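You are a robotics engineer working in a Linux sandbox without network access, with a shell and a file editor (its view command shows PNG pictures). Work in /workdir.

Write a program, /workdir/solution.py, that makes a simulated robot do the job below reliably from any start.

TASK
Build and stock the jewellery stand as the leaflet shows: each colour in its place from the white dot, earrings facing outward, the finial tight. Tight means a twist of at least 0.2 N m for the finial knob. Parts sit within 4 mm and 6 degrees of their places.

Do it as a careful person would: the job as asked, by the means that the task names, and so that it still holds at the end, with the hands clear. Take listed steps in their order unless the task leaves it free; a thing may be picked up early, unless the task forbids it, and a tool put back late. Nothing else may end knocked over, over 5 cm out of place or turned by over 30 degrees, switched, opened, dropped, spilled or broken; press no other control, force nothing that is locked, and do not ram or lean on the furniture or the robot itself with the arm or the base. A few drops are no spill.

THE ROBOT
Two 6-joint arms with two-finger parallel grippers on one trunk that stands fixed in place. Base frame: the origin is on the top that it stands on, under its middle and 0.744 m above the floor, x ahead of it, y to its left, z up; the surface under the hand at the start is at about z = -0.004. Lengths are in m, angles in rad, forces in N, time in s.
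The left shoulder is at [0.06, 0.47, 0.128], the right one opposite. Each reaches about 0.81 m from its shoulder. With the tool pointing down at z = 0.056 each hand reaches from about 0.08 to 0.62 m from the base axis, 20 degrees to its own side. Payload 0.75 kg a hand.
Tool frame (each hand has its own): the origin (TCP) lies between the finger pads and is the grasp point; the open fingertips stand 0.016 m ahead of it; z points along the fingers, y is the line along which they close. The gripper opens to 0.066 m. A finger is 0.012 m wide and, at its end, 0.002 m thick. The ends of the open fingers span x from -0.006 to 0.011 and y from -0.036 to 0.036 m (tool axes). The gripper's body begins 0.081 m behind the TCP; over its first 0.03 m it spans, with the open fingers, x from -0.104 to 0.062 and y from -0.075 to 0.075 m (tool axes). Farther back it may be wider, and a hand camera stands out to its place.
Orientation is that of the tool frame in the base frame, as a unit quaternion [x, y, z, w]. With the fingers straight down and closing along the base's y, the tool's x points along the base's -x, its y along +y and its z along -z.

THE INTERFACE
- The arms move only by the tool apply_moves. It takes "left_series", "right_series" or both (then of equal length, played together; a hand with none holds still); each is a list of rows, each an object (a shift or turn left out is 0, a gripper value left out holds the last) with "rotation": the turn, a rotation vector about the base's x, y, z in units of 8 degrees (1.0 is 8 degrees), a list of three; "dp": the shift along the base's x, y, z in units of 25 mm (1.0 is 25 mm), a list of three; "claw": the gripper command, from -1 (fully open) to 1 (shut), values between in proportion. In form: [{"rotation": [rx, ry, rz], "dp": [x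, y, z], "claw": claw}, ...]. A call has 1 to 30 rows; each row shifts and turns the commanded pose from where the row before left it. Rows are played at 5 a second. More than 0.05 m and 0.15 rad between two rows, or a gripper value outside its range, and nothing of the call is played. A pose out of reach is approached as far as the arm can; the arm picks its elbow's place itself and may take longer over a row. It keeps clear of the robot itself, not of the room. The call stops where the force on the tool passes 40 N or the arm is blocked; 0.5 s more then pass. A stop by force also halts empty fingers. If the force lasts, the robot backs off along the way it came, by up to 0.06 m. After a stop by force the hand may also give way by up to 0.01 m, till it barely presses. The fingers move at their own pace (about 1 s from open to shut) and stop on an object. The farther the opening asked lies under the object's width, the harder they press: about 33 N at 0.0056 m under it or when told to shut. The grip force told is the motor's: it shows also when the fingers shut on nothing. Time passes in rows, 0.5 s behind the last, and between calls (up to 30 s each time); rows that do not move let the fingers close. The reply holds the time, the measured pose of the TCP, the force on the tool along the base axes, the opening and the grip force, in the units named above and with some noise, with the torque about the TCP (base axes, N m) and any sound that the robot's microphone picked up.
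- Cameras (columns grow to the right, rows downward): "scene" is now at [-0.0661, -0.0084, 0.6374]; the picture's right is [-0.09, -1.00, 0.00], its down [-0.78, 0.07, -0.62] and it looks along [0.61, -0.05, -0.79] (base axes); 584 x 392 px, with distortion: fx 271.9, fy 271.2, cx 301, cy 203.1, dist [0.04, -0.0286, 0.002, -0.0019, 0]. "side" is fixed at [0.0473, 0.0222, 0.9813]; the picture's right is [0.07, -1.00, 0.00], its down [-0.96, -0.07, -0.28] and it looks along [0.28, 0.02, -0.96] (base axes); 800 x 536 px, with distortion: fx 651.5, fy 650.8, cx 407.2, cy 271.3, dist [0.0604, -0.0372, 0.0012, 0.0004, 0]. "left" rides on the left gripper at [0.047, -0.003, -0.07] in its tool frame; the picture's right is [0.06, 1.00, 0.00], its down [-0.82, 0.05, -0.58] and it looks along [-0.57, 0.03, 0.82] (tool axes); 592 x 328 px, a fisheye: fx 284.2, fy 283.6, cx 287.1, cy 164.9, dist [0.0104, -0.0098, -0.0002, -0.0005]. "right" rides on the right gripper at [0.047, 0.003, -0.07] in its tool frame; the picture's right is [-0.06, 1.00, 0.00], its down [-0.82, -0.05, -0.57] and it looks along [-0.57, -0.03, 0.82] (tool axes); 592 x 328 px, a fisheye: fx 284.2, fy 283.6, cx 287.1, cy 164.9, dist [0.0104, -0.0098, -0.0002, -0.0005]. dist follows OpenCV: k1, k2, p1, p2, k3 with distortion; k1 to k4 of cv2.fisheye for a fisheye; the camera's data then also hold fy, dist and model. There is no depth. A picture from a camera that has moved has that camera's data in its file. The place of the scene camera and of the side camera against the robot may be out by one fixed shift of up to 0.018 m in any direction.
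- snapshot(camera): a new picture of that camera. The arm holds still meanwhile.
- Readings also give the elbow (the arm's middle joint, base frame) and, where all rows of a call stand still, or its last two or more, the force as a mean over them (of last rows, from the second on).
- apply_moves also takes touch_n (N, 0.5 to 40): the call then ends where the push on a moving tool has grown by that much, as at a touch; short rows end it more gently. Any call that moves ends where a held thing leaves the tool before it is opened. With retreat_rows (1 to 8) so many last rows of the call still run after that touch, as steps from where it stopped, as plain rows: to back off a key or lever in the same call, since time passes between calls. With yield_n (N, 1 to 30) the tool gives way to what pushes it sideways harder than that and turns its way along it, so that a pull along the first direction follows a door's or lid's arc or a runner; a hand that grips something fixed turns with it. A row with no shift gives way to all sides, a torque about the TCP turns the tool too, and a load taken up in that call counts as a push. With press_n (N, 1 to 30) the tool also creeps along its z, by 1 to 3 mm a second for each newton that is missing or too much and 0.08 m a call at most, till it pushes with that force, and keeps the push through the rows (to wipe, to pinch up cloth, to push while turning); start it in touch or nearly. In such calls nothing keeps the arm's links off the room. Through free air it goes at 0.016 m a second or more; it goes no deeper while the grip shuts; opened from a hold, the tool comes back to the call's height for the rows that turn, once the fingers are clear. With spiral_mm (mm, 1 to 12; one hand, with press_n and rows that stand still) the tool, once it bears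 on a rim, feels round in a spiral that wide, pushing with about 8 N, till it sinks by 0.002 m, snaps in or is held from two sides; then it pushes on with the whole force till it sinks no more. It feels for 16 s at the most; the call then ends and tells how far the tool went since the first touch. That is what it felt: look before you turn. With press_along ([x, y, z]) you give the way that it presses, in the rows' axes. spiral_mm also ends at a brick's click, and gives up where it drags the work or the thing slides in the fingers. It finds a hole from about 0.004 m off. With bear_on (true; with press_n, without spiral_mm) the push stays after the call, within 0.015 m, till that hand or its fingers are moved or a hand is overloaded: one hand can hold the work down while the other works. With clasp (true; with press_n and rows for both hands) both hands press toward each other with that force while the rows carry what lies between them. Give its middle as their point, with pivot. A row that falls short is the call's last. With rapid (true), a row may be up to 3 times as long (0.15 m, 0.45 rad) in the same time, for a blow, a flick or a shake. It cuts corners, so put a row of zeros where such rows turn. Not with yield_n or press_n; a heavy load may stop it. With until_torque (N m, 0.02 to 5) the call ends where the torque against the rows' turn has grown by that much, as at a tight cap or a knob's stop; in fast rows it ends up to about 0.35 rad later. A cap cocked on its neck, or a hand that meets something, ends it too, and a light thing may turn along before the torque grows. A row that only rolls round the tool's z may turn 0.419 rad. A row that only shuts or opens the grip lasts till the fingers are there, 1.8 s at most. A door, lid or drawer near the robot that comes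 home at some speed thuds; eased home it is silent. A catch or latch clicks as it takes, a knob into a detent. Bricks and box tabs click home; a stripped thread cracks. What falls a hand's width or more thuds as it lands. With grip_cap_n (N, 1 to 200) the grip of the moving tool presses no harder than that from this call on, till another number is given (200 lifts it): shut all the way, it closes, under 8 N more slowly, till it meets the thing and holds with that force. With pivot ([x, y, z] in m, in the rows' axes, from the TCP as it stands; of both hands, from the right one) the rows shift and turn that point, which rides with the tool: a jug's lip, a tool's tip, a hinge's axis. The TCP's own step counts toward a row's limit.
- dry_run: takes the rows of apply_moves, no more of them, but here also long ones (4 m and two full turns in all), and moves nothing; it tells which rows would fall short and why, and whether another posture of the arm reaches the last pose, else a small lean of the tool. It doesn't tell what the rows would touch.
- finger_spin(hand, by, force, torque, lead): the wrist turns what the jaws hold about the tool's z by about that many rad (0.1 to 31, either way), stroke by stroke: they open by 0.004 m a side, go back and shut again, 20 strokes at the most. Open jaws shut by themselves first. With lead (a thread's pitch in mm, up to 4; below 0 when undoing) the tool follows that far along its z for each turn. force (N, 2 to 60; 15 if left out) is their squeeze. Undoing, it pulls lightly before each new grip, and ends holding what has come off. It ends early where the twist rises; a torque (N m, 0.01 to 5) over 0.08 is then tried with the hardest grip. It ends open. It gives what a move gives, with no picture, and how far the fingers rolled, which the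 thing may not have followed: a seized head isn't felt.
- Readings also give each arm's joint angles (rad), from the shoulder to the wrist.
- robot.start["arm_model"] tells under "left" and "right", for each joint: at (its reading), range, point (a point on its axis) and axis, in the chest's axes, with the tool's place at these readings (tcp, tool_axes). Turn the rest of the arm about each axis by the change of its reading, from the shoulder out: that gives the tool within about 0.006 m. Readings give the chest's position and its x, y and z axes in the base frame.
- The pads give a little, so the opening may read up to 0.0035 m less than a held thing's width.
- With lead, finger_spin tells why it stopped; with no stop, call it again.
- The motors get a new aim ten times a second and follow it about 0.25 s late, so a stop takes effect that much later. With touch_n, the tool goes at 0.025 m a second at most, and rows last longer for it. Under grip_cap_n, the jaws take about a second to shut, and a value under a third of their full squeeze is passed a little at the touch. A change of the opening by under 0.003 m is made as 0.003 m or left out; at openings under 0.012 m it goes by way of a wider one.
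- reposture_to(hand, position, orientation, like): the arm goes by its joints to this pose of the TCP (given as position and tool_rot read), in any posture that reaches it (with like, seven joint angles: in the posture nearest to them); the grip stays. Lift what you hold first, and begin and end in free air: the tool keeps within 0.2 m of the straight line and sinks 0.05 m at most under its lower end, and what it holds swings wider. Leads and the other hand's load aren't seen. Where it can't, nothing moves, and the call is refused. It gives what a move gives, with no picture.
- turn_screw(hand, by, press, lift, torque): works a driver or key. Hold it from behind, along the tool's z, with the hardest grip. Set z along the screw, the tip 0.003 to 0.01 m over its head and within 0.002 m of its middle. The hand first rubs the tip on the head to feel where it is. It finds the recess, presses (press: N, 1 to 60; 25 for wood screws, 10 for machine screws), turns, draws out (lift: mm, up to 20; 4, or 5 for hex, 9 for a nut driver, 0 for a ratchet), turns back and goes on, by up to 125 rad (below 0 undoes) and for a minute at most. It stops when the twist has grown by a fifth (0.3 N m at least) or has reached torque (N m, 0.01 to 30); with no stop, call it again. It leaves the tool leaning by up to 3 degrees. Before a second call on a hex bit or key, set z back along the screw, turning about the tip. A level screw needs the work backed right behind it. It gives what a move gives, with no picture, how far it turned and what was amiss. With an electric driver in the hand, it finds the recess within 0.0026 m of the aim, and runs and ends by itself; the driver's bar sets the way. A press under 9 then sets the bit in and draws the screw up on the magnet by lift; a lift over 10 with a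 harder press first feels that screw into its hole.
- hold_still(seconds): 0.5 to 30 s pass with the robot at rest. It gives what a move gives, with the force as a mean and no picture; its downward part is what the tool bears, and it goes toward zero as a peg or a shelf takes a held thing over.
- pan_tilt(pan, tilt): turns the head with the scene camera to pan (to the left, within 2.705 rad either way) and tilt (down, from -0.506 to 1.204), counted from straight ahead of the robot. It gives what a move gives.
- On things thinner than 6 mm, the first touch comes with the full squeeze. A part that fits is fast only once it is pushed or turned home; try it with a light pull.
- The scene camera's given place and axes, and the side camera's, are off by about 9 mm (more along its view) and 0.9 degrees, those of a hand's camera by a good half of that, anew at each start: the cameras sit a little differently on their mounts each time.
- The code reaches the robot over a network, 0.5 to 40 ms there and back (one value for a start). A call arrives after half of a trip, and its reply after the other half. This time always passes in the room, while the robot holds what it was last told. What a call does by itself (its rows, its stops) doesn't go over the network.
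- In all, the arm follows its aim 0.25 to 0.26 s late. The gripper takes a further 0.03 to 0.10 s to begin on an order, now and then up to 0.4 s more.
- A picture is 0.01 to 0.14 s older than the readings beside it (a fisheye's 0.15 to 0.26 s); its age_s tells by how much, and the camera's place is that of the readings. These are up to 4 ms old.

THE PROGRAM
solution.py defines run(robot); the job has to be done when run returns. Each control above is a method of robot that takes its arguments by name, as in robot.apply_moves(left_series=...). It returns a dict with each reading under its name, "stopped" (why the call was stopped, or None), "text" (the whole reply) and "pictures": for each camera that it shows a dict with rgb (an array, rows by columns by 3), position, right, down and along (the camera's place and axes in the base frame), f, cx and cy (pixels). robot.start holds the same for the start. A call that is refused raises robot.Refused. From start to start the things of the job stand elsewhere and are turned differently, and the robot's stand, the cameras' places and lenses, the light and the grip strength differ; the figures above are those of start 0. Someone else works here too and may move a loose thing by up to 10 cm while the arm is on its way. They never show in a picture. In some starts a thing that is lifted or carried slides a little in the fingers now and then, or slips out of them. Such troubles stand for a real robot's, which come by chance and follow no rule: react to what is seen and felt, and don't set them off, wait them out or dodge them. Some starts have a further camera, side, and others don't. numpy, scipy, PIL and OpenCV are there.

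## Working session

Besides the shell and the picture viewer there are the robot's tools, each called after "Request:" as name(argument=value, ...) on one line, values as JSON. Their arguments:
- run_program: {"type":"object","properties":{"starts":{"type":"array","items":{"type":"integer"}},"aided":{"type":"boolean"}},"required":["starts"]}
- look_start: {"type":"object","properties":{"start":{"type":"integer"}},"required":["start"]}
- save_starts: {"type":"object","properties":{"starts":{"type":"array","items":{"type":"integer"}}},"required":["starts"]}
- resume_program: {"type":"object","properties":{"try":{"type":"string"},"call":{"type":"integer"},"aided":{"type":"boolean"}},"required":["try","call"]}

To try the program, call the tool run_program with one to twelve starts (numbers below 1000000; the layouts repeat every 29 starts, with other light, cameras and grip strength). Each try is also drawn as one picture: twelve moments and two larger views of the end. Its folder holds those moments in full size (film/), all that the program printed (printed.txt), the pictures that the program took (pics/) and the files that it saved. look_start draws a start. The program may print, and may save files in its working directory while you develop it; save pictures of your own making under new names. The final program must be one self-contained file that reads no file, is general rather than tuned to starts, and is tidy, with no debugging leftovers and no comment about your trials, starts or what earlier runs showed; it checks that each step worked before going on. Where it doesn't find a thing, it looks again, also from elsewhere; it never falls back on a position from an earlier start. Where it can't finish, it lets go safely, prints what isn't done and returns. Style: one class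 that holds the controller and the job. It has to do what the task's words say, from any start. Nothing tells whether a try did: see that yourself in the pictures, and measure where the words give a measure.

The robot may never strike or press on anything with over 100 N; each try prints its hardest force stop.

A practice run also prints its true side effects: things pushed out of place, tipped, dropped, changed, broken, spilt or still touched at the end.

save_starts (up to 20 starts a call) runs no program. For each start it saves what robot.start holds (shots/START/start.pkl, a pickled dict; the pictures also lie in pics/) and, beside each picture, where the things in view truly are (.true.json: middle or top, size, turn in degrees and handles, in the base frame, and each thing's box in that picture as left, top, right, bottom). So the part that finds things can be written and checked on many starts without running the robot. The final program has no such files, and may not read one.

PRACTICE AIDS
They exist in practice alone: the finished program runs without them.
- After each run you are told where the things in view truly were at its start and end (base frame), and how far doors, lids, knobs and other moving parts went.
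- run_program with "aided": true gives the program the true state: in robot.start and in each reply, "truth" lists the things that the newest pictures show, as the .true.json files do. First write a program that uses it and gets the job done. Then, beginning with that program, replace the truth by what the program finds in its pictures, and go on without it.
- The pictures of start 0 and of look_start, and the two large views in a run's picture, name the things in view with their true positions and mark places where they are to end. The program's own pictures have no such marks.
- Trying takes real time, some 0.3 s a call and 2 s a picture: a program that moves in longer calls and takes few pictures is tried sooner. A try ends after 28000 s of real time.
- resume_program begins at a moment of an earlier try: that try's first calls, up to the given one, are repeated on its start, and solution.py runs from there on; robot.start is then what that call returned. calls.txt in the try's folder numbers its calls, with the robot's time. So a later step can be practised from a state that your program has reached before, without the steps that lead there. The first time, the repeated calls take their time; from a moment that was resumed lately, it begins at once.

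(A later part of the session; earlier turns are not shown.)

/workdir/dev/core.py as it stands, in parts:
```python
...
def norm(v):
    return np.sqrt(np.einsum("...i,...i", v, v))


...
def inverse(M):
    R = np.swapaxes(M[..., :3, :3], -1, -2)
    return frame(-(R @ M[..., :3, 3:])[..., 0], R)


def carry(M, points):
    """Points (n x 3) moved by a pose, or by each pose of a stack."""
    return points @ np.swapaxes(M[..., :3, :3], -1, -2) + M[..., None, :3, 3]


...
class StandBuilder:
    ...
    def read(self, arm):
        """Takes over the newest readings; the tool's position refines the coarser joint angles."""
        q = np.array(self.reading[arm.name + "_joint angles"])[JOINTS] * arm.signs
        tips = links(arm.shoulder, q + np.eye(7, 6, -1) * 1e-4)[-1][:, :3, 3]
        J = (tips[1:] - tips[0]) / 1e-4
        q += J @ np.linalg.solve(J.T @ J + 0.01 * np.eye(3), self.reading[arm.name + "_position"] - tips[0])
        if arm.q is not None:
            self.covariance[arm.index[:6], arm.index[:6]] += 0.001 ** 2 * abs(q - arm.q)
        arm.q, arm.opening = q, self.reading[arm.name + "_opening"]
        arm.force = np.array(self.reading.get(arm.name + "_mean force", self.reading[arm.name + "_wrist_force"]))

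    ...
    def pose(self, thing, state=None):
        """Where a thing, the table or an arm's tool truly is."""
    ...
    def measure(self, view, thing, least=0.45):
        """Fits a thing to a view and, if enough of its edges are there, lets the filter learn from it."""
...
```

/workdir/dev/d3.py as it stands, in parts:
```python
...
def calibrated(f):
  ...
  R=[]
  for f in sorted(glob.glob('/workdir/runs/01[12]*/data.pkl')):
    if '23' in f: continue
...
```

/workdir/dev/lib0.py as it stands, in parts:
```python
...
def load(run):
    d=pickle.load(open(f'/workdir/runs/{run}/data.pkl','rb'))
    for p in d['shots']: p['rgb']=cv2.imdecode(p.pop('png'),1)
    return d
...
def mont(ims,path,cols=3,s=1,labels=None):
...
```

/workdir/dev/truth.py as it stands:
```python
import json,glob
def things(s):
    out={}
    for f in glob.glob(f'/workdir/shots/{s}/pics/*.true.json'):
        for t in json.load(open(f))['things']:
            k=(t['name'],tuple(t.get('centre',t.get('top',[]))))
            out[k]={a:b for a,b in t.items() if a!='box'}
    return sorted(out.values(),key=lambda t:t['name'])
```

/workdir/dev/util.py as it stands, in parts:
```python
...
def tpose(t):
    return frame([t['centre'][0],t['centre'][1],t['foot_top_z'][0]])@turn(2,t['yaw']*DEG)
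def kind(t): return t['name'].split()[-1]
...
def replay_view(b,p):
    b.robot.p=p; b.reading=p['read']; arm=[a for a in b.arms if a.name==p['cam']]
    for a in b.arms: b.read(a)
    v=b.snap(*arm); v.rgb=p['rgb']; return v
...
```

View /tmp/v/a.png

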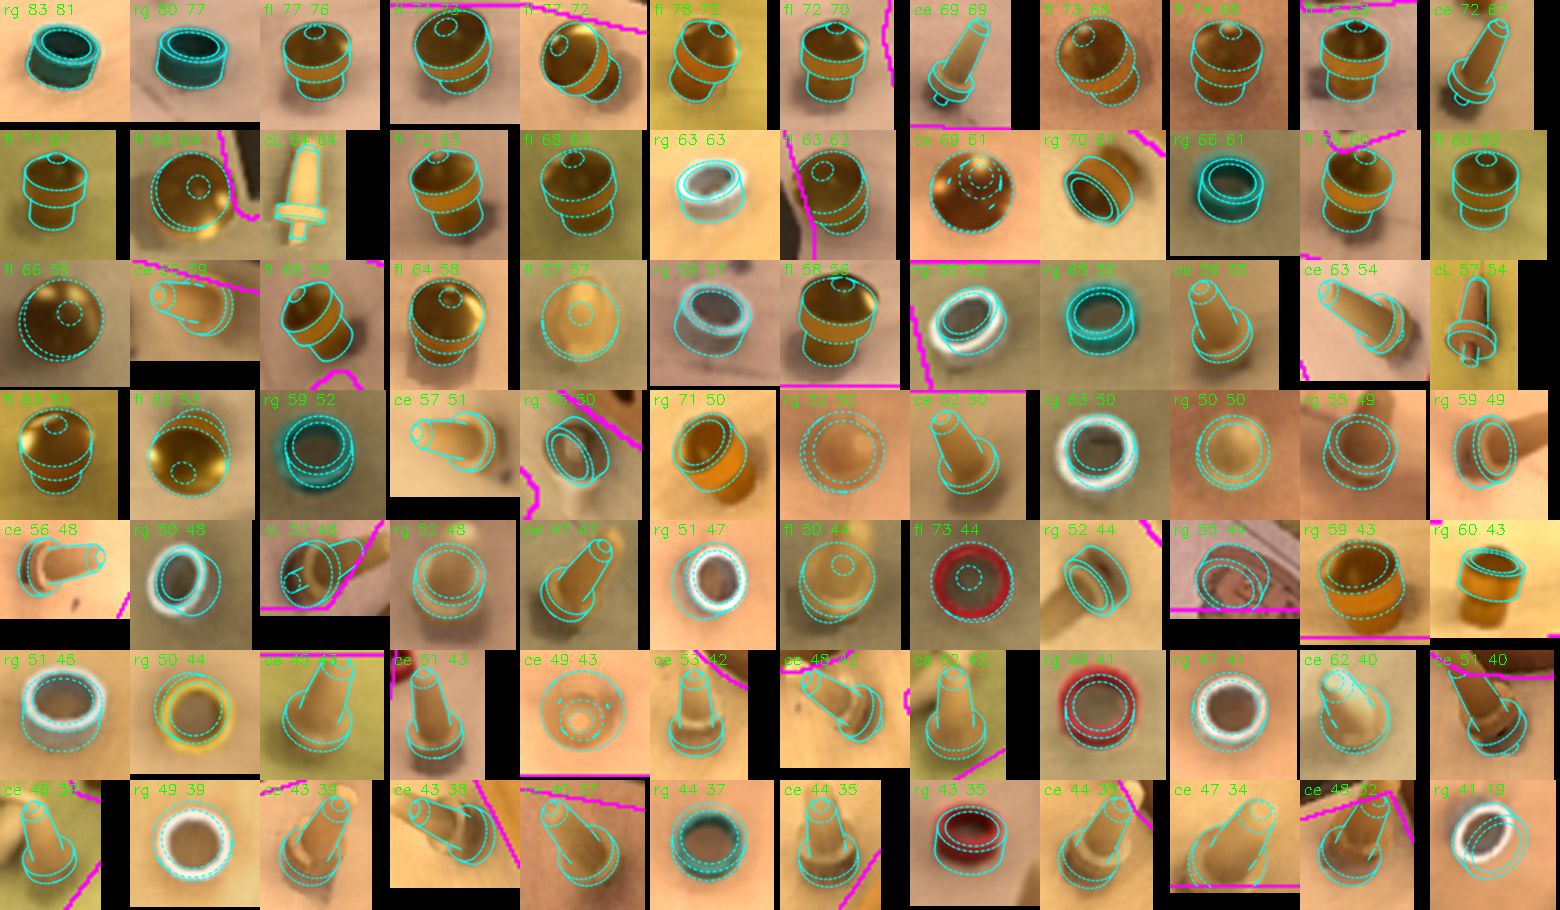

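```bash
cd /workdir/dev; cat > d4.py <<'E'
from d3 import *
def sig(b,v,p):
    n=len(b.state); S=b.state+np.eye(n+1,n,-1)*1e-5; X=carry(inverse(b.eye(v,S))@b.pose(b.table,S),np.array([p]))[:,0]; J=(X[1:]-X[0])/1e-5@b.eye(v)[:3,:3].T
    return np.sqrt(np.diag(J.T@b.covariance@J))*1e3
for f in sorted(glob.glob('/workdir/runs/01[12]*/data.pkl')):
    if '23' in f: continue
    n,d,b,T=calibrated(f); tb=[t for t in things(n) if kind(t)=='base'][0]
    print(n,'base err',(b.pose(T['base'])[:3,3]-tpose(tb)[:3,3])*1e3,'R',b.state[b.arms[1].index]*1e3)
    for p in d['shots'][-6::2]:
        v=replay_view(b,p); print('    ',b.eye(v)[:3,3],sig(b,v,b.eye(v)[:3,3]*[1,1,0]),end='')
    print()
E
OPENBLAS_NUM_THREADS=1 python d4.py
```

```text
0 base err [2.84 2.89 1.85] R [ 13.1    2.33 -11.91 -27.55 -31.6   -4.02  -1.06   0.64  -0.05  -1.32  -0.89   3.39  -1.78   6.09  -5.69 -10.23   2.55   5.04]
     [ 0.37 -0.05  0.27] [3.   3.3  0.73]     [ 0.55 -0.25  0.28] [3.23 3.92 1.2 ]     [ 0.53 -0.35  0.22] [3.51 3.86 1.28]
10 base err [-4.17 -0.06  3.12] R [ 0.24 -6.27  4.14 -8.02 18.27 59.83 -0.67  1.29  2.62  1.73  3.19  0.02 -1.75  0.3  -7.99 -2.04 -0.66 -1.69]
     [ 0.29 -0.1   0.3 ] [2.99 3.09 0.68]     [ 0.5  -0.24  0.29] [3.16 3.74 1.13]     [ 0.39 -0.36  0.28] [3.51 3.4  1.27]
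13 base err [-3.26  1.15 -4.12] R [ 18.19   3.94  -6.25 -40.49 -15.49 -30.39  -1.47   0.72  -2.9    1.09   6.04   4.41   6.24   2.4   -9.76  -9.78  10.49   0.68]
     [ 0.26 -0.12  0.28] [3.08 3.05 0.71]     [ 0.41 -0.16  0.21] [3.1  3.52 0.83]     [ 0.31 -0.22  0.28] [3.2  3.18 0.92]
16 base err [ 5.06  3.92 -1.91] R [ -5.96  -1.56  -1.67  49.   -35.46 -20.41   0.5   -0.12   0.16  -1.08   0.94  -1.63   0.32   2.59  -5.2    7.01  -3.21  -5.89]
     [ 0.21 -0.15  0.27] [3.13 2.97 0.64]     [ 0.42 -0.21  0.24] [3.15 3.64 0.95]     [ 0.35 -0.34  0.28] [3.42 3.31 1.  ]
19 base err [ 0.07  2.85 -0.5 ] R [  4.09   1.38   3.78   1.91 -29.84 -62.21  -0.74  -0.56   0.29   0.56  -3.75   1.27  -2.64  -3.01   3.18  -7.4   -0.19   3.64]
     [ 0.36 -0.04  0.26] [3.01 3.28 0.69]     [ 0.55 -0.25  0.29] [3.25 3.91 1.35]     [ 0.48 -0.39  0.23] [3.67 3.66 1.47]
20 base err [ 2.76 -2.24 -1.97] R [  1.28   8.56   1.47 -30.73   1.37  25.54   0.01   0.68  -0.01  -1.23  -7.41   0.41   6.98  -3.33  -5.66   4.48   6.63   5.07]
     [ 0.39 -0.25  0.23] [3.3  3.35 0.9 ]     [ 0.46 -0.34  0.24] [3.45 3.73 1.22]     [ 0.33 -0.39  0.28] [3.62 3.23 1.22]
24 base err [-3.93  4.32  0.83] R [  9.38  -2.58   3.13  20.74 -19.48   0.71   0.28  -1.81   2.53   1.91  -0.19   2.41   0.65   4.77  -8.16   4.62   1.71   4.59]
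     [ 0.3 -0.3  0.2] [3.43 3.11 0.71]     [ 0.47 -0.4   0.23] [3.61 3.71 1.12]     [ 0.4  -0.41  0.26] [3.66 3.42 1.06]
27 base err [ 0.69  1.54 -0.93] R [ -1.33   0.44   2.12  13.58 -11.86 -12.55   0.06   0.34  -0.3    3.53   0.62  -0.45  -3.63   0.51   3.88  -3.03   5.16   4.33]
     [ 0.43 -0.14  0.25] [3.01 3.5  0.9 ]     [ 0.48 -0.36  0.26] [3.55 3.69 1.43]     [ 0.4  -0.42  0.26] [3.76 3.39 1.44]
28 base err [ 0.56  1.07 -2.28] R [-7.31  5.98 -4.58 38.29 -4.31 -1.29 -0.34 -1.58  1.13  4.06  0.37 -1.77 -2.47  3.93  0.98  8.36  9.65  5.72]
     [ 0.26 -0.1   0.28] [3.02 3.06 0.77]     [ 0.42 -0.22  0.26] [3.14 3.67 1.12]     [ 0.36 -0.22  0.27] [3.17 3.32 1.04]
3 base err [-1.75 -0.03 -0.84] R [ -2.82   5.05  11.64  22.77 -15.36  47.51  -0.65  -1.97   1.74   2.61  -9.19  -0.66   6.15   6.14  -6.07   3.41   0.28  -1.27]
     [ 0.25 -0.1   0.29] [3.1  3.05 0.8 ]     [ 0.41 -0.16  0.22] [3.12 3.54 0.95]     [ 0.37 -0.17  0.25] [3.17 3.31 0.95]
5 base err [ 6.47 -4.23  5.55] R [ -0.47  -1.38  -3.95 -39.96  10.35  42.04  -0.09   0.44   4.49  -2.27   0.13   0.    -2.39  -2.23 -10.15  -4.76   2.7   -0.02]
     [ 0.29 -0.1   0.3 ] [3.02 3.09 0.73]     [ 0.51 -0.23  0.28] [3.17 3.81 1.42]     [ 0.39 -0.37  0.28] [3.52 3.39 1.4 ]
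9 base err [ 1.48 -0.5  -5.79] R [-11.2   -3.97  -4.3    6.98  29.81   4.53   0.98   0.23  -4.6   -1.53   6.92  -2.72  -0.17   0.72  -1.44   2.81   1.56   0.74]
     [ 0.05 -0.24  0.18] [3.22 2.89 0.75]     [ 0.28 -0.17  0.18] [3.08 3.22 0.67]     [ 0.21 -0.18  0.22] [3.1  3.01 0.67]
```

```bash
cd /workdir/dev; cat > d4.py <<'E'
from d3 import *
import copy
for f in sorted(glob.glob('/workdir/runs/01[12]*/data.pkl')):
    if '23' in f: continue
    n,d,b,T=calibrated(f); out={}
    for p in d['shots']:
        if p['tag']!='survey': continue
        v=replay_view(b,p)
        for k,t in T.items():
            e0=inverse(b.pose(b.table))@b.eye(v); x=b.measure(v,t); e1=inverse(b.pose(b.table))@b.eye(v)
            if x.good: out.setdefault(k,[]).append('%d/%.0f/%.0f'%(x.share*100,x.surprise,norm((e1-e0)[:3,3])*1e3))
    print(n,'%.3f'%b.scale,' | '.join(k[:2]+' '+' '.join(o) for k,o in out.items()))
E
OPENBLAS_NUM_THREADS=1 python d4.py
```

```text
0 0.982 ba 84/0/0 87/0/0 78/0/0 79/1/1 83/0/0 73/1/0 88/0/0 | ra 81/1/1 59/4/1 46/2/0 79/0/0 | ti 87/1/0 84/2/0 80/1/0 79/2/0 87/1/0 78/0/0 | si 87/0/0 55/1/0 | bl 95/1/0 85/2/1 74/3/1 75/1/0 91/1/0 72/1/0 | le 94/2/1 77/2/0 94/1/0 75/2/1 | po 59/2/1
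10 0.970 ba 82/1/1 87/1/0 77/0/0 77/0/0 74/0/0 | bl 90/1/1 95/1/0 86/1/0 83/2/1 71/1/0 88/0/0 86/1/0 | ra 61/4/3 | ti 87/2/1 55/2/0 47/2/0 | si 57/1/1 50/3/1 | le 58/3/1 86/2/0 75/3/0 | po 54/3/1
13 0.933 ba 83/1/0 86/2/0 80/1/0 83/1/0 78/2/0 | ra 83/1/1 61/3/1 76/1/0 71/1/0 92/1/0 | le 96/1/0 53/3/1 | si 47/2/1 | ti 51/4/1 | bl 92/1/1 87/1/1 94/0/0 81/1/0 84/1/1 95/0/0 | po 46/1/0
16 0.960 ba 91/0/0 90/0/0 85/0/0 78/1/0 86/1/1 70/1/0 78/2/0 77/2/0 | ra 48/1/1 | ti 87/1/0 78/2/1 90/0/0 73/1/0 82/3/1 | bl 78/2/0 88/4/2 74/2/1 68/0/0 56/4/1 55/1/0 55/1/0 53/0/0 | le 67/3/1 59/2/1 71/1/0 | si 87/1/0 83/2/0 91/1/0 87/3/0 90/1/0 | po 61/3/1 49/2/1
19 0.931 ba 87/1/0 79/1/0 66/1/0 84/1/0 61/1/0 72/1/0 | ti 78/2/1 60/3/1 63/2/0 73/2/1 | bl 86/0/0 90/1/0 75/1/0 77/1/0 77/1/0 85/1/0 88/1/0 | si 73/1/1 | ra 45/2/2 | po 61/1/1
20 0.952 ba 76/1/1 82/1/0 75/0/0 82/1/0 67/0/0 67/0/0 62/1/0 58/1/0 63/0/0 69/1/0 | bl 90/1/0 75/1/0 82/1/0 | ra 58/1/2 | si 93/1/0 84/1/0 74/1/0 67/0/0 | po 46/1/0 47/1/0
24 0.973 ba 67/2/1 75/1/1 74/1/1 78/1/0 76/2/1 79/1/1 80/1/0 74/0/0 78/1/0 | bl 77/1/0 82/1/0 79/4/1 52/1/0 86/1/0 | le 49/3/1 | ra 61/5/3 | si 63/1/0 54/2/0 | po 56/2/1 | ti 57/2/0 69/1/0
27 0.999 ba 78/0/0 78/2/1 82/2/0 91/1/0 84/1/0 81/1/1 67/0/0 68/1/0 71/1/0 | bl 94/1/0 95/0/0 90/2/1 93/3/0 86/3/1 93/0/0 | le 87/1/0 92/1/0 81/1/0 94/0/0 47/3/1 60/1/0 | ra 92/3/3 72/1/0 78/1/0 50/0/0 85/0/0 | si 93/0/0 75/2/0 | ti 92/1/0 58/2/1 63/1/0 52/1/0 | po 61/0/0 53/3/1 46/2/0 61/0/0
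28 0.994 ba 75/1/0 68/2/1 72/0/0 72/1/0 81/2/1 | ra 60/2/2 69/2/0 73/1/0 58/2/0 | ti 81/2/0 55/0/0 68/1/0 67/1/0 72/1/0 | si 92/2/1 57/1/1 | bl 68/0/0 47/2/0 | le 97/2/1 71/1/0 81/4/1 60/4/1 | po 62/1/1 50/1/0
3 0.968 ba 78/0/0 76/1/0 79/1/0 68/1/0 74/1/0 | bl 76/1/1 81/2/0 | le 84/4/2 69/2/0 55/3/0 69/0/0 | ra 69/4/3 59/2/0 | si 88/1/0 72/2/0 | ti 80/1/0 75/2/0 76/1/0 79/2/1 | po 55/1/0 47/1/0
5 0.998 ba 86/2/1 87/2/1 81/0/0 82/1/0 83/1/1 76/1/0 72/2/0 | bl 86/3/1 88/1/0 78/3/2 68/3/1 86/1/0 84/2/1 | ti 47/3/3 | po 45/3/2 | ra 73/2/1
9 0.931 ba 80/1/0 94/0/0 75/1/1 76/3/1 | bl 63/1/1 46/1/0 47/1/0 73/2/1 49/0/0 | le 66/3/1 71/3/1 | ra 71/3/1 59/2/0 45/1/0 55/0/0 | si 69/2/1 | ti 71/3/0 | po 48/1/0
```

```bash
cd /workdir/dev; cat > /tmp/a.py <<'E'
import sys; sys.path.insert(0,'/workdir/dev')
from d1 import *
for s in (0,3,5,9,13,24):
  T=things(s); sc=[t['size'][0]/.196 for t in T if kind(t)=='base'][0]
  print(s,[(kind(t)[0],(np.array(t['size'])/sc*1e3).round(1).tolist()) for t in T if kind(t) in('cone','ring')][::2])
for f in sorted(glob.glob('/workdir/runs/01[12]*/data.pkl')):
  d=pickle.load(open(f,'rb')); n=int(f.split('start')[1].split('/')[0]); T=things(n); seen=set()
  for i,p in enumerate(d['shots']):
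    tr=p['truth']; tr=tr['things'] if isinstance(tr,dict) and 'things' in tr else tr
    for t in tr or []:
      e=min(norm(np.subtract(t['centre'],u['centre'])) for u in T if u['name']==t['name'])
      if e>.003 and t['name'] not in seen: seen.add(t['name']); print(n,i,p['tag'],p['cam'],p['read']['time'],t['name'],t['centre'],e,p['read'][p['cam']+'_position'] if p['cam']!='scene' else '')
E
python /tmp/a.py
```

```text
0 [('r', [23.5, 23.5, 10.2]), ('r', [23.5, 23.5, 10.2]), ('c', [24.5, 24.5, 50.0]), ('c', [24.5, 24.5, 50.0])]
3 [('r', [23.9, 23.9, 10.4]), ('r', [23.9, 23.9, 10.4]), ('c', [24.9, 24.9, 49.8]), ('c', [24.9, 24.9, 49.8])]
5 [('r', [23.0, 23.0, 10.0]), ('r', [23.0, 23.0, 10.0]), ('c', [25.0, 25.0, 50.0]), ('c', [25.0, 25.0, 50.0])]
9 [('r', [23.7, 23.7, 9.7]), ('r', [23.7, 23.7, 9.7]), ('c', [24.8, 24.8, 49.5]), ('c', [24.8, 24.8, 49.5])]
13 [('r', [23.6, 23.6, 9.6]), ('r', [23.6, 23.6, 9.6]), ('c', [24.6, 24.6, 50.3]), ('c', [24.6, 24.6, 50.3])]
24 [('r', [23.7, 23.7, 10.3]), ('r', [23.7, 23.7, 10.3]), ('c', [24.8, 24.8, 49.5]), ('c', [24.8, 24.8, 49.5])]
```

```bash
cd /workdir/dev; cat > /tmp/a.py <<'E'
import sys; sys.path.insert(0,'/workdir/dev')
from d1 import *
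ims=[]
for s,i in ((3,-2),(5,-2),(24,-3),(13,-2),(23,0),(3,0)):
  d=pickle.load(open(f'/workdir/runs/012_start{s}/data.pkl','rb')); rgb=cv2.imdecode(d['shots'][i]['png'],1)[:328]
  L=np.log(cv2.GaussianBlur(rgb.astype(np.float32),(0,0),.8)+8); c=np.dstack([L[...,0]-L[...,1],.7*(L[...,1]-L[...,2])])
  m=np.median(c[L.mean(2)>4.5],0); ims+=[rgb,np.clip(np.dstack([128+(c-m)*500,norm(c-m)*800]),0,255).astype(np.uint8)[...,[0,2,1]]*0+np.clip(norm(c-m)*900,0,255).astype(np.uint8)[...,None]]
mont(ims,'/tmp/v/a.png',4,.8)
E
python /tmp/a.py
```

```text
(no output)
```

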